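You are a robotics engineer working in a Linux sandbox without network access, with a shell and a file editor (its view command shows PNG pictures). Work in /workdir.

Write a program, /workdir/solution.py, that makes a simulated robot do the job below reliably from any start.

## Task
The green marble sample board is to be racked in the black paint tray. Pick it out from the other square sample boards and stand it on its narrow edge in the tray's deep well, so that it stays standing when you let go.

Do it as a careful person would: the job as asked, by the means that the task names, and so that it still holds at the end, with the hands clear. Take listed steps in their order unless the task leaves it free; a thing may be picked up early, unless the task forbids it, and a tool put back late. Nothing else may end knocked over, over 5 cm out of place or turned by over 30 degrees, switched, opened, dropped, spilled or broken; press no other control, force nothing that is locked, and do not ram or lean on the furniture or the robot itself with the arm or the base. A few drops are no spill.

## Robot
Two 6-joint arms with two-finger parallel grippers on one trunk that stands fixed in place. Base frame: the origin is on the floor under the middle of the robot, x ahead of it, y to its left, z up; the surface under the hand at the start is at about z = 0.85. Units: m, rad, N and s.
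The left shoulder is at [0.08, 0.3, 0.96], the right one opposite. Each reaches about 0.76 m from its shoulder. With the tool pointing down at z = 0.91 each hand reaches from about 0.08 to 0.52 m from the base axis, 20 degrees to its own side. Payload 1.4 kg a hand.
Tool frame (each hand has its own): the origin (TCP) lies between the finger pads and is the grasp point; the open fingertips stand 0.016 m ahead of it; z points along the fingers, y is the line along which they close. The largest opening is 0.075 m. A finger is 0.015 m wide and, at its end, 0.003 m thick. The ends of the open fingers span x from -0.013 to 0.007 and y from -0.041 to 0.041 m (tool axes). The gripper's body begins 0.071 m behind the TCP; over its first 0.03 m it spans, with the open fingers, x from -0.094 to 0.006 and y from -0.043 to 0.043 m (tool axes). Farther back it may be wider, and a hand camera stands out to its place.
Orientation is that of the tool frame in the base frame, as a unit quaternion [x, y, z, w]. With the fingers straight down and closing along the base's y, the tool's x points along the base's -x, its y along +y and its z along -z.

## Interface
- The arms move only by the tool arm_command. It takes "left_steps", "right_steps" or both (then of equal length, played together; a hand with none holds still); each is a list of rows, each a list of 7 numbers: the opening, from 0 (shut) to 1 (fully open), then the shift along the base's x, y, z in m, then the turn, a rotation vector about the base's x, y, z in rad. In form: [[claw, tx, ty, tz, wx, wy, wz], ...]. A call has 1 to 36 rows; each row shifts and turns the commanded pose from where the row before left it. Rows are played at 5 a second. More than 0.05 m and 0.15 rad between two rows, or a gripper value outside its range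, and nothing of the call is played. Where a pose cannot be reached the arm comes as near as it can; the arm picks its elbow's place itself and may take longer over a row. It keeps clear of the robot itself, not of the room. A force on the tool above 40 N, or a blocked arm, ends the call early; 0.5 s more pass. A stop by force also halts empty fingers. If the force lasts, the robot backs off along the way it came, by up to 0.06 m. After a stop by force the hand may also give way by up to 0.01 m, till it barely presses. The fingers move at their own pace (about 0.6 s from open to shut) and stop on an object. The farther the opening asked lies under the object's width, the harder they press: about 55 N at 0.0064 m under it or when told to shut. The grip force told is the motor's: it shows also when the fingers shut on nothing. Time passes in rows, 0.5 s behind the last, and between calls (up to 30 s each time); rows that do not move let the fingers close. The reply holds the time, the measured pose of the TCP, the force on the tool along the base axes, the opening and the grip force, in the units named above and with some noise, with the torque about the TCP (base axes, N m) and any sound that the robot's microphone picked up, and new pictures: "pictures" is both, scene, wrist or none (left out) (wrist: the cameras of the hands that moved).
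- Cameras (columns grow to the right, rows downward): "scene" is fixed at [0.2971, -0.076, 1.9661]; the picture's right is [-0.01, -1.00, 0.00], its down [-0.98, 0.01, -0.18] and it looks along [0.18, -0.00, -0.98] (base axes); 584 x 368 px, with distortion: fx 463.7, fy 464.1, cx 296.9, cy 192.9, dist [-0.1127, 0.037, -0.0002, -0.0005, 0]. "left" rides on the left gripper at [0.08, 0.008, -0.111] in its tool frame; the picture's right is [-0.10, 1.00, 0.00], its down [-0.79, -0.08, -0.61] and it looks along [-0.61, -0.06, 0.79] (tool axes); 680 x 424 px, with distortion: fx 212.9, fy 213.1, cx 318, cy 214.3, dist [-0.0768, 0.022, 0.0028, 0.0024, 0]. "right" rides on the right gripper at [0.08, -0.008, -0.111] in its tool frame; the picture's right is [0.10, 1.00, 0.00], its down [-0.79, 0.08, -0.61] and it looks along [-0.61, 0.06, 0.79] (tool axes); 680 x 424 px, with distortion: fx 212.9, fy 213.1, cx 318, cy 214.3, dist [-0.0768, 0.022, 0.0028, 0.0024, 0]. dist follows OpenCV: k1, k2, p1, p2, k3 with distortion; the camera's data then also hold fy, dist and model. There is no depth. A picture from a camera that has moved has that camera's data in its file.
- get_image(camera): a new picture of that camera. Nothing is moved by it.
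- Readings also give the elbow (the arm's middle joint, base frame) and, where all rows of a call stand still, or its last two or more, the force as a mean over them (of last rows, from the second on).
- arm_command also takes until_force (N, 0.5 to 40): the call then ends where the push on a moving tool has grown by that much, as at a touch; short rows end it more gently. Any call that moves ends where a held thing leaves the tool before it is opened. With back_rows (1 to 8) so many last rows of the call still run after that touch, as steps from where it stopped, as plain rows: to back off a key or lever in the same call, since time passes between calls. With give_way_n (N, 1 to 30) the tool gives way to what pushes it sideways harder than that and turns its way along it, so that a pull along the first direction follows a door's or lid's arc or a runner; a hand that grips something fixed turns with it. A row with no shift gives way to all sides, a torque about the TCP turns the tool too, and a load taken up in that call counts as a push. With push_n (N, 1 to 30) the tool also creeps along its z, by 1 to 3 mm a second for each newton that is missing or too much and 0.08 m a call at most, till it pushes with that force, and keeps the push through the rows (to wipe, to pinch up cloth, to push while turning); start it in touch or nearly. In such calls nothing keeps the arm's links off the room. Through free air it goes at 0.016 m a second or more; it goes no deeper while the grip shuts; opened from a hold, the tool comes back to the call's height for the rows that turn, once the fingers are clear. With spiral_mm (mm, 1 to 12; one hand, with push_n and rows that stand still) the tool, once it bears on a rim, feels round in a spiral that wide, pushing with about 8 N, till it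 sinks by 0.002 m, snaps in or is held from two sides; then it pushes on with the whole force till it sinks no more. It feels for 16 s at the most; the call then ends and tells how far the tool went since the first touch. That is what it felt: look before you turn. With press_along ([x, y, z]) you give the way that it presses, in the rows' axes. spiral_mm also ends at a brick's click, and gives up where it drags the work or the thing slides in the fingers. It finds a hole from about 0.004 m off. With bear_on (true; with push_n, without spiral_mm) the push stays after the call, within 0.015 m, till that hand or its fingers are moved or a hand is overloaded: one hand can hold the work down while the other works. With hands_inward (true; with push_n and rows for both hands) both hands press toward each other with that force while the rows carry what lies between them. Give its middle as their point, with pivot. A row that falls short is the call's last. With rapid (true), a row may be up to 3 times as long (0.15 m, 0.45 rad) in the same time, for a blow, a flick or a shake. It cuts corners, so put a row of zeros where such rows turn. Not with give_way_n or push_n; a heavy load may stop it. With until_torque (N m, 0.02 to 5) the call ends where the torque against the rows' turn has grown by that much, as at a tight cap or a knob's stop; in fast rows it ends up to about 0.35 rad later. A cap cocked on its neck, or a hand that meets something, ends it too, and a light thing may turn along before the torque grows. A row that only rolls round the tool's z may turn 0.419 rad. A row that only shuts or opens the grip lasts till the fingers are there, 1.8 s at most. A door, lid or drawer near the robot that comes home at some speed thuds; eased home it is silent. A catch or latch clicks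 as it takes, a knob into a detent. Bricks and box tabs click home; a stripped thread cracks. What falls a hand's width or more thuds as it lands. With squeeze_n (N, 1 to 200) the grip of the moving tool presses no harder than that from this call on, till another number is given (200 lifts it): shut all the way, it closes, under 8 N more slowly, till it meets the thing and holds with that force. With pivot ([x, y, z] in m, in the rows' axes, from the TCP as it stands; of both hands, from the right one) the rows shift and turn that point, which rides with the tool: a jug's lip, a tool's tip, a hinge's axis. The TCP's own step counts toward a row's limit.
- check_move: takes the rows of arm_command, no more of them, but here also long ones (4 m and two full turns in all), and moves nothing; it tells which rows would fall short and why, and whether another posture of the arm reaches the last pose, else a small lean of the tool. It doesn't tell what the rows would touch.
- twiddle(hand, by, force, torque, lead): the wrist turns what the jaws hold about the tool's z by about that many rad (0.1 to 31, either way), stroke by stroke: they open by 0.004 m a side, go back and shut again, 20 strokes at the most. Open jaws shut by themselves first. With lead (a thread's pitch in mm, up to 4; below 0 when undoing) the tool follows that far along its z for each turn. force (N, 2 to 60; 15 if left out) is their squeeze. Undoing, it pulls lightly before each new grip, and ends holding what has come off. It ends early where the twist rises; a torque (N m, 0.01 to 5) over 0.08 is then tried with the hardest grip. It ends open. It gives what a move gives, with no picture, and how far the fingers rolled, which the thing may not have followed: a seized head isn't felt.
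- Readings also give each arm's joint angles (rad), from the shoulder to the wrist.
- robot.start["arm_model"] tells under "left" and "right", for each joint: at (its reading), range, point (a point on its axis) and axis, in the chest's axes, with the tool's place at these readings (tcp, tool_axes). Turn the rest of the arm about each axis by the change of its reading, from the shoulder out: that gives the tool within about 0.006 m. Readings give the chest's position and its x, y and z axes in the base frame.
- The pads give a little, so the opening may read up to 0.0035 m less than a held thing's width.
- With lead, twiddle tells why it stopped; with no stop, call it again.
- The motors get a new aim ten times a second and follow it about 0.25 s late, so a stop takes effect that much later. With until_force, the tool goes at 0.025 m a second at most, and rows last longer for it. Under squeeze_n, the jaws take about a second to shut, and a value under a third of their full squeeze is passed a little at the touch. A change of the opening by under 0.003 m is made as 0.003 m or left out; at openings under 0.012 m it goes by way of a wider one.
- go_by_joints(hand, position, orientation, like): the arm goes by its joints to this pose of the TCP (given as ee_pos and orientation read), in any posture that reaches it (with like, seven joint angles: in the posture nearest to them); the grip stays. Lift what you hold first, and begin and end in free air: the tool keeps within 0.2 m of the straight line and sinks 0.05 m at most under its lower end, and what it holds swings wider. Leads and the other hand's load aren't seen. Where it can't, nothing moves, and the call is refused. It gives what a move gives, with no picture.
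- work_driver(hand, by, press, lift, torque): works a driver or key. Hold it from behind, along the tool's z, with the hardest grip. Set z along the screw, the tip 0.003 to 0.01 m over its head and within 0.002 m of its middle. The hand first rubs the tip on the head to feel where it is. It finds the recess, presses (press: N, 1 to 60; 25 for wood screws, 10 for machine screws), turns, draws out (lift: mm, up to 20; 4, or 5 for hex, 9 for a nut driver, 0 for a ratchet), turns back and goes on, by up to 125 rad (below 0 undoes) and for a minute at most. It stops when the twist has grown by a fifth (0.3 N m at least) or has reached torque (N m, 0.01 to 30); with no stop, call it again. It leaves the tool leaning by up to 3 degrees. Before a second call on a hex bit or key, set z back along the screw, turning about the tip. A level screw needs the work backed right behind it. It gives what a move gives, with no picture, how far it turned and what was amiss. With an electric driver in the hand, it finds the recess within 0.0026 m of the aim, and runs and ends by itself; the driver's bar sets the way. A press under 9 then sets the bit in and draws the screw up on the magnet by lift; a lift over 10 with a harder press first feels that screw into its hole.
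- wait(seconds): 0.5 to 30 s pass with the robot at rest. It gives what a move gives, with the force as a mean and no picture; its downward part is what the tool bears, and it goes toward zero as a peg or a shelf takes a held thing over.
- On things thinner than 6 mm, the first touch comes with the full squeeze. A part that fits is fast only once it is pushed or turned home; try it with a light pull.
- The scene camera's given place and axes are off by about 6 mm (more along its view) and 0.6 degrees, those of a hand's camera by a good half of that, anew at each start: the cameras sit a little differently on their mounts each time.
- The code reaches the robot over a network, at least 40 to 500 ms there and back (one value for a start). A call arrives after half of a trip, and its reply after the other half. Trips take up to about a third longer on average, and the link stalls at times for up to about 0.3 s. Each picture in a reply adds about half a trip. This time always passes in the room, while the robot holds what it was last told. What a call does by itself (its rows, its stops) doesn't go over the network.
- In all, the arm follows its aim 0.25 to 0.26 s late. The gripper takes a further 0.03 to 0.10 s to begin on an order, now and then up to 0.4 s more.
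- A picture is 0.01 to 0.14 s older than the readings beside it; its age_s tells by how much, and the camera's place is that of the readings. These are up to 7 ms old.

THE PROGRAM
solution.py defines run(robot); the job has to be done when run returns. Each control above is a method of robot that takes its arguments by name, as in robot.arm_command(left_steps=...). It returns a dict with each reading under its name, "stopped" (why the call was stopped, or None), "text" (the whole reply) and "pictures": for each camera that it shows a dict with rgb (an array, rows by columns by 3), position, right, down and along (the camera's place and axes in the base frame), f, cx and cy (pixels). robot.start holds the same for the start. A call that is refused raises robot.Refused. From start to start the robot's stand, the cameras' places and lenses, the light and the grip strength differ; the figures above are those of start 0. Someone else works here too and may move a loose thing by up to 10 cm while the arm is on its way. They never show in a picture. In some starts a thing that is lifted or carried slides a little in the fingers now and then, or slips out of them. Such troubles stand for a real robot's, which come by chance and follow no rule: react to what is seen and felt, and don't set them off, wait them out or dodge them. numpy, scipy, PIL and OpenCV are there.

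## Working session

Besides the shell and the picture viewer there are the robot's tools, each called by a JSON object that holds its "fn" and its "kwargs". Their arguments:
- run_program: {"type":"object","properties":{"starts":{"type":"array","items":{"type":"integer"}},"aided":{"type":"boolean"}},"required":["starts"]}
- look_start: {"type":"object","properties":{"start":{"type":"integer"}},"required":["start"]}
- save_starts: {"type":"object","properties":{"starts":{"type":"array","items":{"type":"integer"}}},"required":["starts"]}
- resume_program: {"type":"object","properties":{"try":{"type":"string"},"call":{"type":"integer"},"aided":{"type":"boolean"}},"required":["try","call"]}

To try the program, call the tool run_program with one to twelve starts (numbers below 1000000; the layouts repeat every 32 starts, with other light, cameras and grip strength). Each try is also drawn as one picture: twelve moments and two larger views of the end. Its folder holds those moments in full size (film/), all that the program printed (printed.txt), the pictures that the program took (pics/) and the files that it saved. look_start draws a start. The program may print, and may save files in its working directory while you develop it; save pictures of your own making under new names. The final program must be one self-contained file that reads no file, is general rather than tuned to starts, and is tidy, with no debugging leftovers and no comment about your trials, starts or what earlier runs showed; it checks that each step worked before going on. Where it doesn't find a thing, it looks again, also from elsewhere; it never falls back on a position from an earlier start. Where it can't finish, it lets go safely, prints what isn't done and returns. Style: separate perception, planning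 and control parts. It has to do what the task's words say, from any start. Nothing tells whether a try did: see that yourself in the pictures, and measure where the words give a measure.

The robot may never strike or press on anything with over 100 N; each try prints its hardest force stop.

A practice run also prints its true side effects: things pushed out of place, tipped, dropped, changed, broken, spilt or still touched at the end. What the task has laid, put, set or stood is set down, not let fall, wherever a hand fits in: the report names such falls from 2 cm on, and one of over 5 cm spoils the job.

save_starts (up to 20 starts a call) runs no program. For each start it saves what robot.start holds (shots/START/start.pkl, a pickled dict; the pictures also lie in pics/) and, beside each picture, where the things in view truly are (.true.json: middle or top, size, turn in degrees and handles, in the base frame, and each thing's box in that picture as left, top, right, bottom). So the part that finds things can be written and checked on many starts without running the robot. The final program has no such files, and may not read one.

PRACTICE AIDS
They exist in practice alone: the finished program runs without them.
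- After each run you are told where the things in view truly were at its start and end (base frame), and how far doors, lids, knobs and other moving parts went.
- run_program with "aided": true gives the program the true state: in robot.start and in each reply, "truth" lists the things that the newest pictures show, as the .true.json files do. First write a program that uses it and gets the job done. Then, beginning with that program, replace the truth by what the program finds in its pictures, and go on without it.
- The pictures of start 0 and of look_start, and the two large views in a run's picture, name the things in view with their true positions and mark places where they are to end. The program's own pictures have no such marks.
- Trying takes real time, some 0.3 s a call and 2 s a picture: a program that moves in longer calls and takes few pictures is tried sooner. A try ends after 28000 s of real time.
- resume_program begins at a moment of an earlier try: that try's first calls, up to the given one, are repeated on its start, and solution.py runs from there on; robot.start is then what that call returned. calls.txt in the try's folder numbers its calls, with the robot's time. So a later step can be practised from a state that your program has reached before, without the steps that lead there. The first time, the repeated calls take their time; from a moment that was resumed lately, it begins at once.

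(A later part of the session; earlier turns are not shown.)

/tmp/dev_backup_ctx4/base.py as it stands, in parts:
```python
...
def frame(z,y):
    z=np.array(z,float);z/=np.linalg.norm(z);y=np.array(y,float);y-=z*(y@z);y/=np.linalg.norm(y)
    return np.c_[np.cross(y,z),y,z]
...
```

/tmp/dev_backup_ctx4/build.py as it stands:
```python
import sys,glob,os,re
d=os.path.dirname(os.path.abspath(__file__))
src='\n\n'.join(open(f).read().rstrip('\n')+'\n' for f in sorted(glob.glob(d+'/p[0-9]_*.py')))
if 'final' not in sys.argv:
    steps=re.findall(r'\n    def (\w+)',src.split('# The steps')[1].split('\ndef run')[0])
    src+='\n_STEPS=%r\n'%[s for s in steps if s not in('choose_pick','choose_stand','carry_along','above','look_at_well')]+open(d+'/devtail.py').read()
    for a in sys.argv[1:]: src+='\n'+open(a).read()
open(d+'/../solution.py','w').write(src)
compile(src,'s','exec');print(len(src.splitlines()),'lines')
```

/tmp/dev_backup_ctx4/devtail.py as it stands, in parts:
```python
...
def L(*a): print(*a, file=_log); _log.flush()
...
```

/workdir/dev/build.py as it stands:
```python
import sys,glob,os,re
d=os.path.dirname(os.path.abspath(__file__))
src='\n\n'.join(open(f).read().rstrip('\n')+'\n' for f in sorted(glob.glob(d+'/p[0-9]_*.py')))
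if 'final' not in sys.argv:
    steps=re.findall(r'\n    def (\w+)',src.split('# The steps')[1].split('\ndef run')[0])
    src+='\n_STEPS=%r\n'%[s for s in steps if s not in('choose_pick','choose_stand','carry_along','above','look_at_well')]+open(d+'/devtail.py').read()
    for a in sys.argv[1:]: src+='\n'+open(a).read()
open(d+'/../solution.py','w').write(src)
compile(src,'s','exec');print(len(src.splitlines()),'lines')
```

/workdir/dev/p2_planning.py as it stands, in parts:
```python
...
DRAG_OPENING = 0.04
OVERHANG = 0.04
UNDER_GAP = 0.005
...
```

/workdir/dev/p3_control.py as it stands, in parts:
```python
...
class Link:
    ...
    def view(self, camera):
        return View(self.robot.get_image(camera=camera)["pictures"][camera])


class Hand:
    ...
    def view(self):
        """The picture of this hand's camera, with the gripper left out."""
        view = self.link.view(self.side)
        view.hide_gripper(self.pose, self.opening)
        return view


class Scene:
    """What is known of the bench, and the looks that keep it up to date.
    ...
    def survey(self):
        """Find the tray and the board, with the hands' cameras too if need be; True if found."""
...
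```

```bash
cd /workdir/runs/024_start212; sed -n '/DROP/,$p' log.txt | cut -c1-180 | sed -n 12,215p | grep -v "^  #.*get_image"
```

```text
      T paint [0.561, -0.345, 0.882] -84.0 0 [0.85, 0.915]
  #29 t52.5 r n1 cmd[0 0 0][0. 0. 0.] p[ 0.4157 -0.1778  0.9409] w0.0175 g55.4 F[0.9, 0.8, 0.3] 
      T green [0.5, -0.107, 0.898] -91.0 19 [0.857, 0.94]
      T paint [0.562, -0.35, 0.882] -85.0 0 [0.85, 0.915]
!! setback dropped
== carry
      T green [0.5, -0.107, 0.898] -91.0 19 [0.856, 0.939]
    scene tray [ 565 -345  850]r[0.  0.  5.4]
    stand [ 0 96 79]r[ 69.3  69.3 -69.3]
  #31 t55.3 r n8 cmd[ 33 -53  60][ 0. -0. -0.] p[ 0.4442 -0.2323  0.9875] w0.0175 g55.4 F[-4.3, 0.4, -1.8] 
      T green [0.528, -0.16, 0.943] -91.0 21 [0.901, 0.986]
      T paint [0.568, -0.385, 0.882] -87.0 0 [0.85, 0.915]
  #32 t58.2 r n11 cmd[ 21 -17  86][ 10.9  31.5 -40.2] p[ 0.4625 -0.2489  1.0872] w0.0174 g56.0 F[-4.7, -4.0, -8.7] 
      T green [0.542, -0.262, 0.995] -138.0 48 [0.911, 1.078]
  #33 t61.4 r n13 cmd[ 8 -7  7][ 45.5  19.  -52.6] p[ 0.4754 -0.2537  1.1095] w0.0173 g55.1 F[-8.4, -0.7, -10.4] 
      T green [0.504, -0.25, 0.992] -178.0 91 [0.889, 1.095]
    scene tray [ 570 -361  850]r[0.  0.  3.2]
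    stand [ 0 96 79]r[ 69.3  69.3 -69.3]
    fit board s0.012 share0.47 n54 e5 moved[28  3  0]r[ 1.1  1.4 20.2]
    fit board s0.024 share0.53 n60 e5 moved[ 66 -23  -2]r[1.  1.5 7.5]
    grasp [-96 -27   0]r[-73.5  61.8 -64.1] depth -0.0058 board [ 532 -256 1027]r[ 73.8  54.6 -54.9]
    fit tray_ s0.02 share1.00 n82 e3 moved[ 12 -31   1]r[-2.2 -0.8  2.9]
    tray True [ 584 -391  859]r[-2.2 -0.9  6.1] board in tray [-34 133 175] tilts [-72.1  17.9   0.6] foot 0.0761
== push_tray_home
== enter_well
== put_back
  #36 t66.5 r n15 cmd[-22  53 -13][-42.6 -17.2  48. ] p[ 0.4523 -0.2004  1.0837] w0.0174 g55.4 F[7.6, 2.6, 2.3] 
      T green [0.515, -0.239, 0.983] -154.0 52 [0.894, 1.072]
  #37 t69.7 r n12 cmd[ -17  102 -105][-13.4 -36.   40. ] p[ 0.4343 -0.1058  0.9616] w0.0174 g55.3 F[-1.5, -0.3, 1.1] 
      T green [0.547, -0.087, 0.919] -124.0 17 [0.88, 0.958]
  #38 t72.7 r n12 cmd[-21 161  17][ 0.4 -3.4 -1.9] p[0.4192 0.0568 0.9897] w0.0174 g55.0 F[-1.3, -6.3, -2.5] 
      T green [0.539, 0.073, 0.961] -126.0 10 [0.935, 0.987]
  #39 t74.4 r n5 cmd[ -6  -1 -46][ 0.6  3.6 -0.8] p[0.414  0.0556 0.9459] w0.0174 g54.9 F[0.7, 0.4, -0.6] 
      T green [0.533, 0.069, 0.91] -126.0 13 [0.878, 0.942]
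  #40 t75.2 r n1 cmd[ 0  0 -2][0.8 0.3 0.3] p[0.4139 0.0556 0.9446] w0.0174 g55.0 F[-0.1, -0.3, -0.5] 
      T green [0.532, 0.069, 0.908] -126.0 13 [0.875, 0.941]
  #41 t77.3 r n7 cmd[  0   0 -26][-0.3 -0.2  0.5] p[0.415  0.0569 0.9342] w0.0174 g55.2 F[-0.4, -0.2, 1.1] 
      T green [0.534, 0.072, 0.903] -126.0 11 [0.874, 0.932]
  #42 t80.1 r n10 cmd[0 0 0][0. 0. 0.] p[0.4154 0.0582 0.9386] w0.0598 g0.3 F[-0.3, -0.3, 0.8] 
      T green [0.533, 0.072, 0.899] -127.0 5 [0.88, 0.917]
  #43 t82.4 r n8 cmd[ -5  -5 -26][-6.5  5.   0.9] p[0.4132 0.0569 0.9292] w0.0596 g0.2 F[0.5, 0.9, -0.5] 
      T green [0.532, 0.072, 0.895] -127.0 0 [0.886, 0.904]
  #44 t84.1 r n5 cmd[ -3  -3 -17][-3.1  2.5  0.3] p[0.4137 0.057  0.9284] w0.0594 g0.1 F[0.3, 0.1, 2.2] 
  #45 t85.7 r n5 cmd[ -3  -4 -16][-2.3  2.1  0.1] p[0.4139 0.0569 0.9275] w0.0593 g0.1 F[-0.4, 0.7, 4.2] 
!! setback the well is out of reach with this grip
== withdraw
  #46 t88.0 r n8 cmd[-77 -43  17][0. 0. 0.] p[0.3308 0.0056 0.9004] w0.0598 g0.1 F[2.0, 2.3, -2.9] 
== look_over_bench
  #47 t89.5 l n4 cmd[-1  1 -4][-0.1  0.2 -0.5] p[0.2811 0.4203 0.992 ] w0.075 g0.0 F[1.3, -0.7, 0.4] 
  #48 t96.1 r n29 cmd[ -51 -425   90][  32.9   63.1 -115.4] p[ 0.2778 -0.4205  0.9876] w0.0598 g0.0 F[-0.2, 0.0, -2.0] 
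    scene tray [ 571 -379  850]r[0.  0.  3.2]
    fit board s0.008 share0.22 n21 e1 moved[ 0  0 12]r[-0.1  0.2  0. ]
    fit board s0.008 share0.21 n20 e2 moved[0 0 5]r[ 0.  -0.4 -0. ]
    scene standing None
    scene board [534  76 895]r[  0.    0.  -36.5]
    racked False [-12 456  45] [ 0.  0. 90.]
== approach
== go_to_board
  #50 t97.9 r n1 cmd[0 0 0][0. 0. 0.] p[ 0.2779 -0.4205  0.9877] w0.0598 g0.1 F[-0.2, 0.9, -1.2] 
    pick ('[-41 -32  10]r[-96.5  45.  -35.2]', np.float64(0.03799999999999999))
  #51 t108.0 r n36 cmd[133 548   7][-44.7 -41.   80.5] p[0.411  0.1252 0.9949] w0.0598 g0.0 F[0.9, 4.4, 1.4] 
    scene tray [ 571 -379  850]r[0.  0.  3.1]
    scene board [534  76 895]r[  0.    0.  -36.4]
    fit board s0.02 share0.97 n151 e9 moved[3 0 3]r[-1.6  1.2  1.9]
    board [535  78 906]r[ -2.1  -1.4 -35.3] tips [[-102, -22, 113], [-126, -30, 59]] sup ['[-51  -4 -18]r[  0.    0.  -38.1]', '[-31  -2 -36]r[  0.    0.  -62.4]']
  #54 t111.3 r n7 cmd[  0   2 -58][-1.7  8.   0.8] p[0.4098 0.1288 0.947 ] w0.0598 g0.0 F[-4.3, -14.0, -1.1] 
    fit board s0.006 share0.99 n151 e8 moved[ 1  3 -1]r[0.2 0.1 0.3]
    board [537  80 905]r[ -1.8  -1.3 -35. ] tips [[-106, -18, 63], [-134, -32, 12]] sup ['[-51  -3 -18]r[  0.   -0.  -38.4]', '[-41   3 -36]r[-0.  -0.  35.9]']
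    pick ('[ 28 -41  10]r[ 42.9 117.9  92.1]', np.float64(0.03799999999999999))
  #56 t120.5 r n28 cmd[  76 -171   41][142.8  32.5 -57.1] p[ 0.4873 -0.0409  0.9778] w0.0598 g0.1 F[3.4, 1.2, -0.6] 
  #57 t122.0 r n4 cmd[ -1  -1 -35][ 0.6 -0.1 -0.4] p[ 0.4854 -0.0417  0.9503] w0.0598 g0.1 F[0.7, 1.1, 2.4] 
    fit board s0.006 share0.99 n98 e5 moved[  5  -4 -11]r[ 1.4 -1.9 -0.5]
    board [539  74 893]r[ -1.   -3.6 -35.5] tips [[30, -122, 22], [35, -100, 77]] sup ['[-51  -3 -18]r[ -0.   -0.  -38.6]', '[-43   5 -36]r[ 0.  -0.  36.5]']
    pick ('[ 28 -41  10]r[ 42.9 117.9  92.1]', np.float64(0.03799999999999999))
== grip
  #59 t128.7 r n12 cmd[ 15  14 -46][  4.7  -9.1 -29. ] p[ 0.5002 -0.0317  0.9004] w0.0598 g0.0 F[-1.5, -1.8, 3.4] 
    fit board s0.006 share0.87 n82 e6 moved[10  1 -1]r[-0.9  1.5  1.5]
    board [548  68 893]r[ -1.4  -1.9 -34. ] tips [[25, -105, -28], [34, -95, 31]] sup 
  #61 t130.5 r n3 cmd[22 12  5][-0.   1.3  1.6] p[ 0.5213 -0.0171  0.9084] w0.0598 g0.1 F[-3.8, -2.1, 1.1] 
  #62 t131.3 r n1 cmd[ 1 -2 -3][-0.3  0.7 -0.3] p[ 0.5219 -0.0186  0.9058] w0.0598 g0.1 F[-3.6, -1.7, 3.3] 
    fit board s0.006 share0.85 n82 e6 moved[ 2 -2  0]r[ 0.1 -0.  -1. ]
    board [549  66 894]r[ -1.3  -2.  -35. ] tips [[34, -80, -23], [44, -69, 35]] sup 
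  #64 t132.7 r n1 cmd[-1 -3 -1][ 0.1 -0.1 -0.9] p[ 0.5231 -0.0208  0.9059] w0.0598 g0.0 F[0.0, 0.3, 0.9] 
  #65 t133.6 r n1 cmd[-2 -1 -1][ 0.1  0.  -0.4] p[ 0.5231 -0.0229  0.9048] w0.0598 g0.2 F[1.0, 0.7, 0.2] 
  #66 t134.4 r n1 cmd[-2  1  0][ 0.  -0.1  0.4] p[ 0.5214 -0.0234  0.904 ] w0.0598 g0.0 F[0.6, 0.6, 2.4] 
    fit board s0.006 share0.83 n78 e6 moved[0 0 0]r[-0.1 -0.1  0.3]
    board [549  66 893]r[ -1.4  -2.  -34.7] tips [[36, -85, -25], [46, -74, 33]] sup 
  #68 t137.2 r n8 cmd[27 39  1][-0.3 -0.1  0.5] p[0.5472 0.0132 0.9068] w0.0598 g0.1 F[-2.9, -3.2, 1.6] 
  #69 t138.0 r n1 cmd[ 1  3 -2][-0.3  0.5 -0.1] p[0.5483 0.0162 0.9044] w0.0598 g0.1 F[-2.6, -2.7, 1.6] 
    fit board s0.006 share0.44 n35 e3 moved[ 0 -3  2]r[-0.4  0.6 -1.6]
    fit board s0.02 share0.40 n35 e3 moved[13 -3 -2]r[ 2.6  0.9 -1.9]
!! setback the hand's camera did not find the green board
== withdraw
  #71 t141.0 r n8 cmd[-85 -23  20][0. 0. 0.] p[ 0.4648 -0.005   0.9139] w0.0598 g0.1 F[3.8, 1.6, -2.1] 
== look_over_bench
  #72 t142.5 l n4 cmd[ 0  0 -1][0.2 0.3 0.1] p[0.2798 0.4204 0.9899] w0.075 g0.0 F[5.1, 2.2, 1.7] 
  #73 t149.0 r n29 cmd[-185 -415   76][-58.4  74.7  35.8] p[ 0.278  -0.4192  0.9939] w0.0598 g0.0 F[-0.1, 1.3, -1.5] 
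    scene tray [ 571 -379  850]r[0.  0.  3.2]
    fit board s0.008 share0.21 n20 e1 moved[ 0  0 12]r[-0.1  0.   0. ]
    fit board s0.008 share0.20 n19 e1 moved[0 0 5]r[ 0.  -0.2 -0. ]
    scene standing None
    scene board [534  76 895]r[  0.    0.  -36.5]
    racked False [-12 456  45] [ 0.  0. 90.]
== approach
== go_to_board
  #75 t151.1 r n1 cmd[0 0 0][0. 0. 0.] p[ 0.2781 -0.4192  0.994 ] w0.0598 g0.1 F[0.5, 0.5, -2.9] 
    pick ('[-41 -32  10]r[-96.5  45.  -35.2]', np.float64(0.03799999999999999))
  #76 t161.2 r n36 cmd[133 546   1][-45.9 -41.   81.5] p[0.4109 0.1281 1.0018] w0.0598 g0.0 F[-1.7, -2.9, -0.3] 
    scene tray [ 571 -379  850]r[0.  0.  3.1]
    scene board [534  76 895]r[  0.    0.  -36.4]
    fit board s0.02 share0.97 n148 e8 moved[-17   1  12]r[-0.9  0.4 -0.6]
    board [535  77 905]r[ -2.1  -1.4 -35.3] tips [[-105, -20, 121], [-128, -27, 66]] sup ['[-50  -4 -18]r[  0.    0.  -38.3]', '[-40   2 -36]r[  0.   0. -55.]']
  #79 t164.7 r n7 cmd[  1  -2 -66][-1.7  8.   0.4] p[0.4111 0.127  0.9357] w0.0598 g0.0 F[1.4, 6.5, 0.0] 
    fit board s0.006 share0.99 n144 e8 moved[0 4 0]r[0.4 0.1 0.2]
    board [537  80 905]r[ -1.7  -1.4 -35. ] tips [[-105, -19, 52], [-132, -33, 0]] sup ['[-51  -3 -18]r[ -0.    0.  -38.4]', '[-39   3 -36]r[ 0.   0.  34.2]']
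    pick ('[ 28 -41  10]r[ 42.9 117.9  92.1]', np.float64(0.03799999999999999))
  #81 t174.8 r n29 cmd[  75 -169   52][143.9  32.4 -57.2] p[ 0.488  -0.0407  0.9799] w0.0598 g0.1 F[3.7, 2.1, -1.2] 
  #82 t176.4 r n5 cmd[ -2  -1 -37][ 0.2 -0.2 -0.5] p[ 0.4849 -0.0416  0.9509] w0.0598 g0.0 F[1.3, 0.8, 2.3] 
    fit board s0.006 share0.97 n96 e5 moved[  5  -4 -12]r[ 1.4 -1.9 -0.5]
    board [539  74 893]r[ -1.   -3.6 -35.5] tips [[29, -122, 23], [35, -100, 78]] sup ['[-51  -3 -18]r[  0.    0.  -38.4]', '[-43   5 -36]r[-0.   0.  37.1]']
    pick ('[ 28 -41  10]r[ 42.9 117.9  92.1]', np.float64(0.03799999999999999))
== grip
  #84 t182.7 r n12 cmd[ 16  14 -47][  4.4  -8.9 -29.2] p[ 0.4999 -0.0328  0.8994] w0.0598 g0.0 F[-2.1, -2.0, 4.9] 
    fit board s0.006 share0.86 n78 e5 moved[10  0  0]r[-0.9  1.3  1.8]
    board [547  68 894]r[ -1.5  -2.  -33.8] tips [[25, -106, -29], [34, -96, 29]] sup 
  #86 t184.4 r n3 cmd[22 13  6][0.4 1.  2. ] p[ 0.5213 -0.0159  0.9105] w0.0598 g0.1 F[-2.5, -1.3, 1.6] 
  #87 t185.3 r n1 cmd[ 1 -4 -5][-0.7  1.   0.3] p[ 0.5222 -0.0194  0.9056] w0.0598 g0.1 F[-3.7, -0.8, 2.5] 
    fit board s0.006 share0.85 n82 e6 moved[ 3 -2  0]r[ 0.2  0.  -1.1]
    board [549  65 894]r[ -1.3  -2.1 -34.8] tips [[35, -80, -23], [44, -69, 35]] sup 
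  #89 t188.0 r n8 cmd[26 35 -1][-0.1 -0.1 -1.2] p[0.5492 0.0125 0.9051] w0.0598 g0.0 F[-2.7, -2.7, 1.6] 
  #90 t188.8 r n1 cmd[-1  3  0][ 0.3 -0.3 -0.3] p[0.5473 0.016  0.9015] w0.0598 g0.1 F[-2.7, -3.5, 1.5] 
    fit board s0.006 share0.48 n39 e3 moved[-1 -2  2]r[ 0.1 -0.  -1.5]
    fit board s0.02 share0.52 n45 e3 moved[12 -3 -2]r[ 3.4 -0.3 -1.7]
    board [557  56 892]r[  2.   -3.4 -36.4] tips [[24, -36, -22], [33, -20, 35]] sup 
  #92 t190.9 r n2 cmd[0 0 0][0. 0. 0.] p[0.5495 0.0167 0.9072] w0.0178 g54.9 F[-1.0, -1.7, 2.4] 
      T green [0.537, 0.074, 0.904] -126.0 13 [0.872, 0.936]
== lift
  #93 t192.9 r n7 cmd[ 0  0 72][0. 0. 0.] p[0.5406 0.0095 0.9261] w0.0178 g55.2 F[-0.4, -0.4, -5.5] 
      T green [0.528, 0.067, 0.916] -126.0 21 [0.871, 0.961]
  #94 t194.2 r n3 cmd[ 9  7 23][ 5.4 -6.4  0. ] p[0.5513 0.0188 0.96  ] w0.0178 g55.6 F[-6.8, -6.7, 0.5] 
      T green [0.539, 0.076, 0.954] -126.0 13 [0.922, 0.986]
      T green [0.539, 0.076, 0.953] -126.0 13 [0.921, 0.985]
    fit board s0.012 share0.12 n7 e1 moved[-2 -5 -1]r[ 1.5 -0.4 -6.3]
    fit board s0.024 share0.48 n29 e3 moved[ 60  19 -15]r[-4.9 -3.4 -0.7]
!! setback the board was not seen in the fingers
== carry
    scene tray [ 571 -379  850]r[0.  0.  3.1]
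    stand [ 0 96 79]r[-90.   0.   0.]
  #97 t198.5 r n13 cmd[ -47 -142   25][-0.  0.  0.] p[ 0.509  -0.1185  0.9887] w0.0178 g55.2 F[5.0, 2.6, -5.5] 
      T green [0.495, -0.058, 0.987] -126.0 12 [0.956, 1.018]
  #98 t201.4 r n11 cmd[ -25 -139   57][-33.8  15.4  20.2] p[ 0.4809 -0.2598  1.0615] w0.0178 g54.5 F[-1.6, 1.0, -3.9] 
      T green [0.442, -0.212, 1.041] -105.0 41 [0.977, 1.104]
  #99 t204.4 r n12 cmd[ 11 -23   6][-47.1   3.1  23.9] p[ 0.4926 -0.2818  1.0753] w0.0178 g55.4 F[2.4, -0.6, -0.2] 
      T green [0.44, -0.281, 1.034] -70.0 85 [0.956, 1.111]
    scene tray None
    stand [ 0 96 79]r[-90.   0.   0.]
    fit board s0.012 share0.00 n0 e0 moved[0 0 0]r[ 0.1 -0.1 -0.1]
    fit board s0.024 share0.09 n14 e1 moved[37  0  3]r[-0.7  1.5 -9.7]
!! setback the board was not seen in the fingers
== carry
    scene tray None
    stand [ 0 96 79]r[-90.   0.   0.]
      T green [0.44, -0.281, 1.034] -69.0 85 [0.956, 1.111]
    fit board s0.012 share0.08 n2 e0 moved[-6  2 -2]r[ 0.2 -0.4 -2.3]
    fit board s0.024 share0.05 n6 e1 moved[ 29 -11   0]r[  0.4  -0.1 -13.5]
!! setback the board was not seen in the fingers
== put_back
  #104 t209.8 r n13 cmd[ -8  25 -28][ 42.4  -1.9 -26.4] p[ 0.4852 -0.2606  1.0373] w0.0178 g55.2 F[5.4, -1.9, 0.0] 
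      T green [0.447, -0.216, 1.014] -105.0 47 [0.944, 1.083]
  #105 t212.7 r n11 cmd[ 18 136 -50][ 33.  -16.8 -20. ] p[ 0.497  -0.1235  0.971 ] w0.0178 g54.7 F[-2.8, -2.2, -0.1] 
      T green [0.484, -0.065, 0.966] -127.0 16 [0.928, 1.003]
  #106 t215.4 r n10 cmd[ 52 140 -19][ 3.3 -2.2  1.1] p[0.5519 0.016  0.9526] w0.0178 g54.4 F[-5.0, -3.4, -0.6] 
      T green [0.539, 0.074, 0.946] -126.0 12 [0.915, 0.977]
  #107 t216.8 r n4 cmd[ -2   1 -30][ 1.   1.3 -0.3] p[0.5528 0.0169 0.9255] w0.0178 g54.9 F[0.6, -0.3, 2.1] 
      T green [0.541, 0.075, 0.92] -127.0 13 [0.888, 0.953]
  #108 t217.7 r n1 cmd[-3  0 -3][0.3 0.2 0.7] p[0.5493 0.0168 0.9223] w0.0178 g54.9 F[1.3, -0.1, -0.4] 
      T green [0.538, 0.074, 0.918] -127.0 13 [0.884, 0.951]
  #109 t219.8 r n7 cmd[  0   0 -25][-0.2 -0.2  0.3] p[0.5501 0.017  0.9068] w0.0178 g55.3 F[-0.9, 0.1, 1.0] 
```

```bash
cd /workdir/runs/024_start215; sed -n '/DROP/,$p' log.txt | grep -v "fit board\|get_image\|scene tray\|racked\|scene standing" | cut -c1-150 | sed -n 14,170p | grep -v "^  #.* l n"
```

```text
      T green [0.495, -0.105, 0.859] -92.0 0 [0.85, 0.868]
      T paint [0.56, -0.346, 0.882] -85.0 0 [0.85, 0.915]
!! setback dropped
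== withdraw
  #31 t53.5 r n8 cmd[-78 -44   3][0. 0. 0.] p[ 0.3857 -0.1832  0.9731] w0.0 g40.1 F[2.3, 2.2, -2.1]  right hand out of reach, approached as far as the
== look_over_bench
  #33 t62.3 r n33 cmd[-106 -237   17][ 34.2  92.4 -91.8] p[ 0.2771 -0.418   0.992 ] w0.0 g40.4 F[-3.1, 1.4, -2.9] 
    scene board [ 493 -104  895]r[ 0.   0.  -0.4]
== approach
== go_to_board
  #35 t64.5 r n1 cmd[0 0 0][0. 0. 0.] p[ 0.2776 -0.4181  0.9928] w0.0604 g0.1 F[-2.0, 1.5, -2.5] 
    pick ('[-37  25   4]r[-54.2 116.3 -81.4]', np.float64(0.044))
  #36 t71.8 r n21 cmd[ 85 340  -4][-54.9 -27.   62.5] p[ 0.3654 -0.0833  0.9903] w0.0604 g0.0 F[-0.4, -0.4, 0.2] 
    scene board [ 493 -104  895]r[ 0.   0.  -0.9]
== pick_of_fallen
    board [483 -76 872]r[ 3.7 -1.2 -2.4] tips [[-92, -14, 144], [-110, -5, 87]] sup ['[-16 200  18]r[ 0.  0. 17.]', '[ -3 205   0]r[0.  0.  2.9]']
    pick None
== draw_to_edge
  #40 t76.4 r n1 cmd[0 0 0][0. 0. 0.] p[ 0.366  -0.0824  0.9885] w0.0405 g0.1 F[1.1, 2.5, -0.2] 
  #41 t80.7 r n18 cmd[115 -18 -38][ 73.1  -0.8 -46.2] p[ 0.4798 -0.0994  0.9566] w0.0405 g0.1 F[4.9, 2.8, 2.3] 
    board [507 -89 871]r[ 1.9 -4.3 -2.4] tips [[-15, -31, 76], [-6, 8, 74]] sup 
  #43 t84.0 r n12 cmd[116   0 -15][ 0.6  0.2 -0.5] p[ 0.5788 -0.0968  0.9485] w0.0405 g0.0 F[-4.6, -1.6, 0.0]  right hand out of reach, approached as 
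  #44 t86.4 r n9 cmd[ 17  -3 -67][-0.6  1.6  0.4] p[ 0.5868 -0.1009  0.8971] w0.0405 g0.3 F[-9.5, -2.3, 3.9] 
  #45 t88.0 r n5 cmd[-28   6 -15][ 0.7 -1.1 -0.2] p[ 0.5619 -0.1016  0.8457] w0.0405 g0.1 F[12.6, 6.7, 1.1] 
  #46 t90.0 r n7 cmd[-40  11  36][ 0.9 -2.9 -0. ] p[ 0.5266 -0.0842  0.8925] w0.0405 g0.0 F[9.1, 4.8, 0.0] 
  #47 t91.8 r n6 cmd[-42  -2 -11][-1.1  1.9 -0.3] p[ 0.501  -0.0828  0.8975] w0.0405 g0.2 F[0.9, -0.7, 3.6] 
      T green [0.492, -0.105, 0.859] -92.0 0 [0.85, 0.868]
  #48 t93.7 r n6 cmd[15 -2 60][0. 0. 0.] p[ 0.4946 -0.0893  0.9457] w0.0405 g0.2 F[-5.4, -3.0, -1.8] 
!! setback the fallen board had to be drawn to the table's edge first
== withdraw
  #49 t95.9 r n8 cmd[-44  13  77][0. 0. 0.] p[ 0.4523 -0.0767  1.0096] w0.0405 g0.2 F[0.9, 0.4, -2.5] 
== look_over_bench
  #51 t102.5 r n22 cmd[-172 -343  -20][ 5.9 29.9 13.4] p[ 0.2838 -0.4196  0.9985] w0.0405 g0.1 F[3.9, -0.9, 1.1] 
    scene board [ 489 -105  895]r[ 0.  0. -2.]
== approach
== go_to_board
  #53 t104.5 r n1 cmd[0 0 0][0. 0. 0.] p[ 0.2834 -0.4188  0.999 ] w0.0604 g0.0 F[2.9, -0.5, 1.0] 
    pick ('[-37  13   4]r[-54.2 116.3 -81.4]', np.float64(0.044))
  #54 t111.1 r n20 cmd[ 75 332 -10][-57.  -24.6  62.9] p[ 0.3554 -0.0881  0.9922] w0.0604 g0.0 F[-1.8, -3.1, 0.6] 
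    scene board [489 -98 895]r[ 0.   0.  -2.1]
== pick_of_fallen
    board [489 -79 864]r[ 3.8 -2.8 -1.3] tips [[-102, -14, 157], [-123, -6, 101]] sup ['[-11 201  18]r[ 0.  -0.  16.2]', '[  3 206   0]r[ 0. -0.  2.]'
    pick None
== draw_to_edge
  #58 t115.6 r n1 cmd[0 0 0][0. 0. 0.] p[ 0.3553 -0.0874  0.9899] w0.0405 g0.0 F[-0.8, -2.7, -0.2] 
  #59 t119.8 r n18 cmd[124 -14 -40][ 72.8  -3.9 -46. ] p[ 0.4814 -0.1013  0.9559] w0.0405 g0.1 F[3.0, 3.1, 3.2] 
    board [504 -90 870]r[ 2.2 -4.1 -1.9] tips [[-11, -31, 76], [-1, 8, 73]] sup 
  #61 t123.2 r n12 cmd[112   1 -14][1.1 0.6 0. ] p[ 0.5806 -0.0996  0.9453] w0.0405 g0.1 F[-5.7, -1.2, -0.4]  right hand out of reach, approached as f
  #62 t125.7 r n9 cmd[ 13  -1 -64][-0.7  1.3  0.5] p[ 0.5901 -0.1004  0.8819] w0.0405 g0.1 F[-9.2, -4.0, 0.3] 
  #63 t127.3 r n5 cmd[-33   4   0][ 0.1 -0.7  0.1] p[ 0.5597 -0.0996  0.8708] w0.0405 g0.1 F[12.3, 5.6, 5.4] 
  #64 t129.1 r n6 cmd[-39   8  11][ 0.4 -1.5 -0.4] p[ 0.5335 -0.0929  0.8893] w0.0405 g0.0 F[8.3, 2.8, 1.2] 
      T green [0.454, -0.099, 0.859] -97.0 0 [0.85, 0.868]
  #65 t131.1 r n7 cmd[-49   5  -8][0.  3.  0.5] p[ 0.4887 -0.0873  0.888 ] w0.0405 g0.0 F[10.4, 3.7, 2.2] 
      T green [0.414, -0.088, 0.859] -103.0 0 [0.85, 0.868]
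  #66 t132.9 r n6 cmd[15 -2 60][0. 0. 0.] p[ 0.4847 -0.0882  0.9401] w0.0405 g0.0 F[-8.9, -6.2, -2.7] 
      T green [0.408, -0.087, 0.859] -105.0 0 [0.85, 0.868]
!! setback the fallen board had to be drawn to the table's edge first
== withdraw
  #67 t135.2 r n8 cmd[-41  13  79][0. 0. 0.] p[ 0.446  -0.0743  1.0074] w0.0405 g0.0 F[-2.3, -3.1, -4.9] 
== look_over_bench
  #69 t141.7 r n22 cmd[-166 -346  -19][ 5.7 27.7 13. ] p[ 0.2788 -0.4217  0.9965] w0.0405 g0.0 F[4.0, -0.8, 1.3] 
    scene board [413 -81 895]r[  0.   0. -15.]
== approach
== go_to_board
  #71 t143.8 r n1 cmd[0 0 0][0. 0. 0.] p[ 0.2787 -0.4212  0.996 ] w0.0604 g0.1 F[3.3, -1.4, 1.5] 
    pick ('[-37 -19   8]r[-93.2  53.8 -42. ]', np.float64(0.044))
  #72 t150.8 r n21 cmd[  4 356  -3][-40.3 -30.8  80.1] p[ 0.2813 -0.0658  0.9942] w0.0604 g0.1 F[0.9, 2.0, 1.6] 
    scene board [410 -81 895]r[  0.    0.  -13.9]
== pick_of_fallen
    board [400 -55 866]r[  5.2  -1.8 -14.3] tips [[-80, -23, 150], [-113, -28, 99]] sup ['[ 32 197  18]r[-0.   0.  28.5]', '[ 44 205   0]r[-0.   0.  1
    pick ('[-55 -53  11]r[-98.4  56.8 -39.8]', np.float64(0.02299999999999998))
  #76 t157.7 r n8 cmd[-18  -9 -99][  0.1 -16.    7.4] p[ 0.2663 -0.0761  0.8988] w0.0604 g0.0 F[-0.9, 0.7, 1.1] 
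    board [394 -62 867]r[  6.8  -0.9 -14.9] tips [[-97, -34, 61], [-113, -40, 4]] sup ['[ 32 197  18]r[-0.   0.  28.5]', '[ 44 205   0]r[-0.   0.  14.
    pick ('[-55 -53  11]r[-98.4  56.8 -39.8]', np.float64(0.02299999999999998))
== grip
  #78 t163.7 r n10 cmd[ 15 -12 -27][ 2.3  1.5 21.1] p[ 0.2793 -0.086   0.8685] w0.0604 g0.1 F[-3.5, -0.7, 3.9] 
    board [392 -73 876]r[  6.2  -0.8 -15.7] tips [[-84, -28, 20], [-103, -38, -37]] sup 
  #80 t165.2 r n3 cmd[ 16 -16  13][-0.8 -0.1 -1.1] p[ 0.2957 -0.1011  0.8804] w0.0604 g0.0 F[-0.6, 2.0, -5.4] 
    board [392 -74 879]r[  5.8  -1.3 -16. ] tips [[-65, -37, 30], [-83, -47, -26]] sup 
  #82 t166.6 r n1 cmd[ 0 -1  4][-0.6 -0.4 -0.6] p[ 0.2949 -0.103   0.882 ] w0.0604 g0.1 F[0.6, 0.1, 0.1] 
  #83 t167.4 r n1 cmd[0 1 2][ 0.2 -0.3 -0. ] p[ 0.295  -0.1027  0.8843] w0.0604 g0.0 F[1.7, -0.3, -3.8] 
    board [392 -71 879]r[  5.7  -1.2 -15.8] tips [[-64, -40, 35], [-82, -51, -22]] sup 
  #85 t169.4 r n5 cmd[29 -6  0][-0.  -0.3  0.2] p[ 0.3217 -0.1077  0.8868] w0.0604 g0.1 F[-1.9, -1.1, 1.8] 
  #86 t170.3 r n1 cmd[ 3 -1 -3][0.4 0.6 0.6] p[ 0.3253 -0.107   0.8843] w0.0604 g0.0 F[-1.4, -1.2, 5.3] 
    board [393 -74 881]r[  5.4  -2.2 -15.8] tips [[-35, -35, 33], [-54, -44, -24]] sup 
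  #88 t172.4 r n2 cmd[0 0 0][0. 0. 0.] p[ 0.3317 -0.1017  0.906 ] w0.0182 g54.1 F[-0.9, -0.8, 0.2] 
      T green [0.419, -0.081, 0.875] -104.0 13 [0.85, 0.901]
== lift
  #89 t174.4 r n7 cmd[ 0  0 72][0. 0. 0.] p[ 0.3239 -0.1127  0.945 ] w0.0177 g54.3 F[0.8, 1.1, -5.4] 
      T green [0.404, -0.091, 0.896] -101.0 22 [0.85, 0.942]
  #90 t175.9 r n4 cmd[ 8 11  3][ 7.9 -5.1 -1.8] p[ 0.3319 -0.0999  0.9414] w0.0177 g54.3 F[-0.7, -2.0, -1.3] 
      T green [0.414, -0.074, 0.898] -102.0 18 [0.861, 0.934]
    grasp [-61 -53   2]r[-81.3  47.8 -47.4] depth 0.0266 board [401 -62 924]r[  3.   15.  -13.3]
== carry
    stand [ 0 96 79]r[ 69.3  69.3 -69.3]
  #93 t179.3 r n10 cmd[ 38 -78  85][ 0. -0.  0.] p[ 0.3698 -0.1742  1.0207] w0.0177 g53.5 F[3.7, 3.4, -1.4] 
      T green [0.447, -0.145, 0.97] -103.0 21 [0.931, 1.009]
  #94 t182.2 r n11 cmd[ 34 -53  70][ 14.8  27.  -30.9] p[ 0.3975 -0.2257  1.0943] w0.0177 g54.4 F[-6.0, -2.2, -10.6] 
      T green [0.46, -0.228, 1.028] -136.0 49 [0.96, 1.097]
  #95 t185.2 r n12 cmd[ 19 -30  21][ 38.7  17.8 -38.7] p[ 0.42   -0.2571  1.1264] w0.0177 g54.1 F[3.2, 1.3, 1.7] 
      T green [0.461, -0.259, 1.052] -179.0 88 [0.97, 1.134]
    stand [ 0 96 79]r[ 69.3  69.3 -69.3]
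    grasp [-60 -53   2]r[-81.2  48.  -47.4] depth 0.0277 board [ 472 -257 1066]r[ 66.7  68.2 -69.9]
    fit tray_ s0.02 share0.94 n116 e4 moved[28 -1  2]r[-1.  -3.5  0.5]
    tray True [ 594 -344  874]r[-0.9 -3.6  4.4] board in tray [-103   94  201] tilts [-85.8  -3.9   1.6] foot 0.1167
== push_tray_home
== enter_well
    stand [ 0 96 79]r[ 69.3  69.3 -69.3]
  #98 t189.4 r n13 cmd[102   5 -64][ 1.6 -3.8  3.5] p[ 0.5216 -0.2514  1.0505] w0.0177 g53.7 F[9.5, 1.6, 2.7] 
      T green [0.564, -0.249, 0.975] -176.0 90 [0.896, 1.055]
    grasp [-60 -54   3]r[-81.4  47.8 -47.2] depth 0.0272 board [ 577 -246  992]r[ 66.9  69.2 -66. ]
    fit tray_ s0.006 share1.00 n88 e3 moved[-11   2  -5]r[-0.  -1.5 -0.1]
    tray True [ 583 -343  868]r[-0.8 -5.1  4.3] board in tray [ 12  95 124] tilts [-86.4  -3.6  -0.1] foot 0.0409
  #100 t191.4 r n4 cmd[-12  -1 -35][ 0.  -3.6  0.9] p[ 0.508  -0.2533  1.0131] w0.0177 g54.3 F[11.6, 2.5, 1.7] 
      T green [0.553, -0.25, 0.939] -175.0 90 [0.864, 1.015]
  #101 t192.2 r n1 cmd[1 1 3][-0.2 -0.6 -0.1] p[ 0.5079 -0.2528  1.0151] w0.0177 g54.2 F[7.1, 2.0, -0.4] 
      T green [0.554, -0.25, 0.941] -175.0 90 [0.866, 1.016]
    grasp [-60 -53   3]r[-81.3  47.9 -47.4] depth 0.0272 board [ 566 -246  960]r[ 67.8  67.1 -62.4]
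    fit tray_ s0.006 share1.00 n82 e3 moved[-4  1  3]r[-0.  -0.1 -0.1]
    tray True [ 579 -342  871]r[-0.8 -5.1  4.3] board in tray [ 3 95 91] tilts [-89.8   0.   -0.2] foot 0.0117
  #103 t196.0 r n13 cmd[-10  98   3][-0.2  0.  -0.3] p[ 0.4977 -0.1606  1.0268] w0.0177 g53.8 F[-4.4, -2.2, -5.2] 
      T green [0.547, -0.166, 0.954] -174.0 88 [0.877, 1.031]
      T paint [0.559, -0.316, 0.882] -85.0 0 [0.85, 0.915]
  #104 t197.0 r n2 cmd[ 1  6 -9][ 0.6  1.4 -0.8] p[ 0.499  -0.1566  1.0192] w0.0177 g53.9 F[-3.7, -2.4, -5.0] 
      T green [0.547, -0.164, 0.947] -176.0 88 [0.871, 1.022]
      T paint [0.558, -0.312, 0.882] -85.0 0 [0.85, 0.915]
  #105 t198.6 r n5 cmd[  3 -48  -1][0.4 0.5 0.4] p[ 0.5028 -0.1989  1.0114] w0.0177 g54.5 F[5.9, 1.6, 0.7] 
      T green [0.548, -0.2, 0.937] -176.0 89 [0.86, 1.014]
== carry
    stand [ 0 96 79]r[ 69.3  69.3 -69.3]
  #107 t202.0 r n11 cmd[-51  -9 105][ 0. -0.  0.] p[ 0.4553 -0.2089  1.1179] w0.0177 g54.2 F[6.6, 1.7, 4.1] 
      T green [0.501, -0.21, 1.044] -175.0 90 [0.968, 1.121]
  #108 t203.8 r n6 cmd[-43  -9   0][-0.2  2.  -0.4] p[ 0.4153 -0.2175  1.1215] w0.0177 g53.8 F[1.6, 0.9, -1.7] 
      T green [0.459, -0.217, 1.048] -176.0 90 [0.97, 1.126]
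  #109 t205.6 r n6 cmd[ 0 -5 -6][0.3 2.7 0.5] p[ 0.4105 -0.2231  1.1197] w0.0177 g54.0 F[-4.6, 0.2, -7.9] 
      T green [0.452, -0.222, 1.046] -176.0 90 [0.966, 1.127]
    stand [ 0 96 79]r[ 69.3  69.3 -69.3]
    grasp [-60 -53   2]r[-81.4  48.1 -47.4] depth 0.0278 board [ 464 -217 1061]r[ 66.9  70.4 -65.8]
    fit tray_ s0.02 share0.85 n101 e4 moved[19  4  3]r[-0.1 -5.4  0.7]
    tray True [ 584 -307  875]r[ 0.1 -5.4  4.9] board in tray [-93  99 196] tilts [-85.5  -4.5  -0. ] foot 0.1111
== lower
== enter_well
    stand [ 0 96 79]r[ 69.3  69.3 -69.3]
  #112 t209.7 r n11 cmd[ 94   4 -57][ 0.2 -4.5  1.2] p[ 0.505  -0.2181  1.0534] w0.0177 g54.1 F[4.8, 1.5, 0.1] 
      T green [0.549, -0.215, 0.979] -174.0 91 [0.901, 1.056]
    grasp [-60 -53   3]r[-81.4  47.9 -47.3] depth 0.0274 board [ 561 -210  997]r[ 67.2  69.3 -62.9]
    fit tray_ s0.006 share1.00 n88 e3 moved[-3  0 -5]r[-0.3  0.2 -0.4]
    tray True [ 581 -306  870]r[-0.2 -5.2  4.6] board in tray [ -1  97 128] tilts [-88.1  -1.8  -0.6] foot 0.0466
  #114 t211.6 r n4 cmd[  2   0 -36][-0.4 -1.8 -0.6] p[ 0.5052 -0.2187  1.018 ] w0.0177 g54.1 F[10.0, 1.7, 1.8] 
      T green [0.551, -0.218, 0.944] -175.0 90 [0.869, 1.019]
  #115 t212.5 r n1 cmd[2 1 0][ 0.1 -0.3 -0.2] p[ 0.506  -0.2178  1.0179] w0.0177 g53.9 F[1.3, 0.0, -3.5] 
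      T green [0.553, -0.218, 0.944] -175.0 90 [0.869, 1.02]
      T green [0.553, -0.218, 0.945] -175.0 90 [0.869, 1.02]
    grasp [-60 -53   3]r[-81.2  47.9 -47.5] depth 0.0274 board [ 564 -211  963]r[ 68.2  67.5 -62.1]
```

```bash
cd /workdir/dev; sed -i 's/^OVERHANG = 0.04/OVERHANG = 0.03/' p2_planning.py; cat > x_blind.py <<'EOF'
# the overhead camera finds nothing in the first survey(s)
import hashlib
_n=[0]; _mode=[0]
_sv=Scene.survey
def _survey(self):
    _n[0]+=1
    _mode[0]=int(hashlib.md5(self.link.robot.start['pictures']['scene']['rgb'].tobytes()).hexdigest(),16)%2
    L('!! survey',_n[0],'mode',_mode[0])
    _on[0]=True
    try: return _sv(self)
    finally: _on[0]=False
Scene.survey=_survey
_on=[False]
def _blind(f):
    def g(view,*a):
        scene=view.frame[2,3]>1.6
        if _on[0] and _n[0]<=1+_mode[0] and (scene or _n[0]<=_mode[0]): return None
        return f(view,*a)
    return g
find_tray=_blind(find_tray); find_lying_board=_blind(find_lying_board)
EOF
python3 build.py x_blind.py
```

```text
1521 lines
```

{"fn": "run_program", "kwargs": {"starts": [216,217,218,219,220,221], "aided": true}}

```text
start 216: the program ran to its end; ended at 70 s after 46 calls; force stops 0; side effects: none; picture: runs/025_start216/film.png
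truly, at the start (base frame, m): green marble sample middle [0.41, 0.1, 0.895], turned -90.0 degrees; paint tray middle [0.5, -0.3, 0.882], turned -90.0 degrees; white marble sample middle [0.44, 0.1, 0.877], turned -75.0 degrees; black marble sample middle [0.45, 0.1, 0.859], turned -90.0 degrees; long stirring stick middle [0.67, 0.4, 0.854], turned -90.0 degrees; rough sample board middle [0.58, 0.59, 0.859], turned -90.0 degrees
truly, at the end (base frame, m): green marble sample middle [0.496, -0.206, 0.929], turned 180.0 degrees; paint tray middle [0.5, -0.3, 0.882], turned -90.0 degrees; white marble sample middle [0.44, 0.1, 0.877], turned -75.0 degrees; black marble sample middle [0.45, 0.1, 0.859], turned -90.0 degrees; long stirring stick middle [0.67, 0.4, 0.854], turned -90.0 degrees
Done: the green board stands on its edge in the tray's well.

start 217: the program ran to its end; ended at 103 s after 53 calls; force stops 0; side effects: none; picture: runs/025_start217/film.png
truly, at the start (base frame, m): green marble sample middle [0.41, 0.15, 0.895], turned -90.0 degrees; paint tray middle [0.5, -0.25, 0.882], turned -90.0 degrees; white marble sample middle [0.44, 0.15, 0.877], turned -75.0 degrees; black marble sample middle [0.45, 0.15, 0.859], turned -90.0 degrees; long stirring stick middle [0.67, 0.45, 0.854], turned -90.0 degrees; rough sample board middle [0.58, 0.64, 0.859], turned -90.0 degrees
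truly, at the end (base frame, m): green marble sample middle [0.5, -0.155, 0.929], turned -180.0 degrees; paint tray middle [0.5, -0.25, 0.882], turned -90.0 degrees; white marble sample middle [0.44, 0.15, 0.877], turned -75.0 degrees; black marble sample middle [0.45, 0.15, 0.859], turned -90.0 degrees; rough sample board middle [0.58, 0.64, 0.859], turned -90.0 degrees; long stirring stick middle [0.67, 0.45, 0.854], turned -90.0 degrees
Attempt 1: the arm did not get to its place.
Done: the green board stands on its edge in the tray's well.

start 218: the program ran to its end; ended at 91 s after 51 calls; force stops 0; side effects: none; picture: runs/025_start218/film.png
truly, at the start (base frame, m): green marble sample middle [0.41, 0.1, 0.895], turned -90.0 degrees; paint tray middle [0.5, -0.3, 0.882], turned -90.0 degrees; white marble sample middle [0.44, 0.1, 0.877], turned -75.0 degrees; black marble sample middle [0.45, 0.1, 0.859], turned -90.0 degrees; long stirring stick middle [0.67, 0.4, 0.854], turned -90.0 degrees; rough sample board middle [0.58, 0.59, 0.859], turned -90.0 degrees
truly, at the end (base frame, m): green marble sample middle [0.503, -0.202, 0.929], turned -180.0 degrees; paint tray middle [0.5, -0.3, 0.882], turned -90.0 degrees; white marble sample middle [0.44, 0.1, 0.877], turned -75.0 degrees; black marble sample middle [0.45, 0.1, 0.859], turned -90.0 degrees; long stirring stick middle [0.67, 0.4, 0.854], turned -90.0 degrees
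Done: the green board stands on its edge in the tray's well.

start 219: the program ran to its end; ended at 104 s after 59 calls; force stops 0; side effects: none; picture: runs/025_start219/film.png
truly, at the start (base frame, m): green marble sample middle [0.41, 0.15, 0.895], turned -90.0 degrees; paint tray middle [0.5, -0.25, 0.882], turned -90.0 degrees; white marble sample middle [0.44, 0.15, 0.877], turned -75.0 degrees; black marble sample middle [0.45, 0.15, 0.859], turned -90.0 degrees; long stirring stick middle [0.67, 0.45, 0.854], turned -90.0 degrees; rough sample board middle [0.58, 0.64, 0.859], turned -90.0 degrees
truly, at the end (base frame, m): green marble sample middle [0.498, -0.155, 0.929], turned -180.0 degrees; paint tray middle [0.5, -0.25, 0.882], turned -90.0 degrees; white marble sample middle [0.44, 0.15, 0.877], turned -75.0 degrees; black marble sample middle [0.45, 0.15, 0.859], turned -90.0 degrees; rough sample board middle [0.58, 0.64, 0.859], turned -90.0 degrees; long stirring stick middle [0.67, 0.45, 0.854], turned -90.0 degrees
Attempt 1: the arm did not get to its place.
Done: the green board stands on its edge in the tray's well.

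start 220: the program ran to its end; ended at 120 s after 60 calls; force stops 0; side effects: none; picture: runs/025_start220/film.png
truly, at the start (base frame, m): green marble sample middle [0.41, 0.15, 0.895], turned -90.0 degrees; paint tray middle [0.5, -0.25, 0.882], turned -90.0 degrees; white marble sample middle [0.44, 0.15, 0.877], turned -75.0 degrees; black marble sample middle [0.45, 0.15, 0.859], turned -90.0 degrees; long stirring stick middle [0.67, 0.45, 0.854], turned -90.0 degrees; rough sample board middle [0.58, 0.64, 0.859], turned -90.0 degrees
truly, at the end (base frame, m): green marble sample middle [0.498, -0.153, 0.929], turned 179.0 degrees; paint tray middle [0.5, -0.25, 0.882], turned -90.0 degrees; white marble sample middle [0.44, 0.15, 0.877], turned -75.0 degrees; black marble sample middle [0.45, 0.15, 0.859], turned -90.0 degrees; rough sample board middle [0.58, 0.64, 0.859], turned -90.0 degrees; long stirring stick middle [0.67, 0.45, 0.854], turned -90.0 degrees
Attempt 1: the arm did not get to its place.
Done: the green board stands on its edge in the tray's well.

start 221: the program ran to its end; ended at 96 s after 56 calls; force stops 0; side effects: none; picture: runs/025_start221/film.png
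truly, at the start (base frame, m): green marble sample middle [0.41, 0.15, 0.895], turned -90.0 degrees; paint tray middle [0.5, -0.25, 0.882], turned -90.0 degrees; white marble sample middle [0.44, 0.15, 0.877], turned -75.0 degrees; black marble sample middle [0.45, 0.15, 0.859], turned -90.0 degrees; long stirring stick middle [0.67, 0.45, 0.854], turned -90.0 degrees; rough sample board middle [0.58, 0.64, 0.859], turned -90.0 degrees
truly, at the end (base frame, m): green marble sample middle [0.494, -0.157, 0.929], turned 180.0 degrees; paint tray middle [0.5, -0.25, 0.882], turned -90.0 degrees; white marble sample middle [0.441, 0.15, 0.877], turned -75.0 degrees; black marble sample middle [0.45, 0.15, 0.859], turned -90.0 degrees; rough sample board middle [0.58, 0.64, 0.859], turned -90.0 degrees; long stirring stick middle [0.67, 0.45, 0.854], turned -90.0 degrees
Attempt 1: the tray or the green board was not found.
Done: the green board stands on its edge in the tray's well.
```

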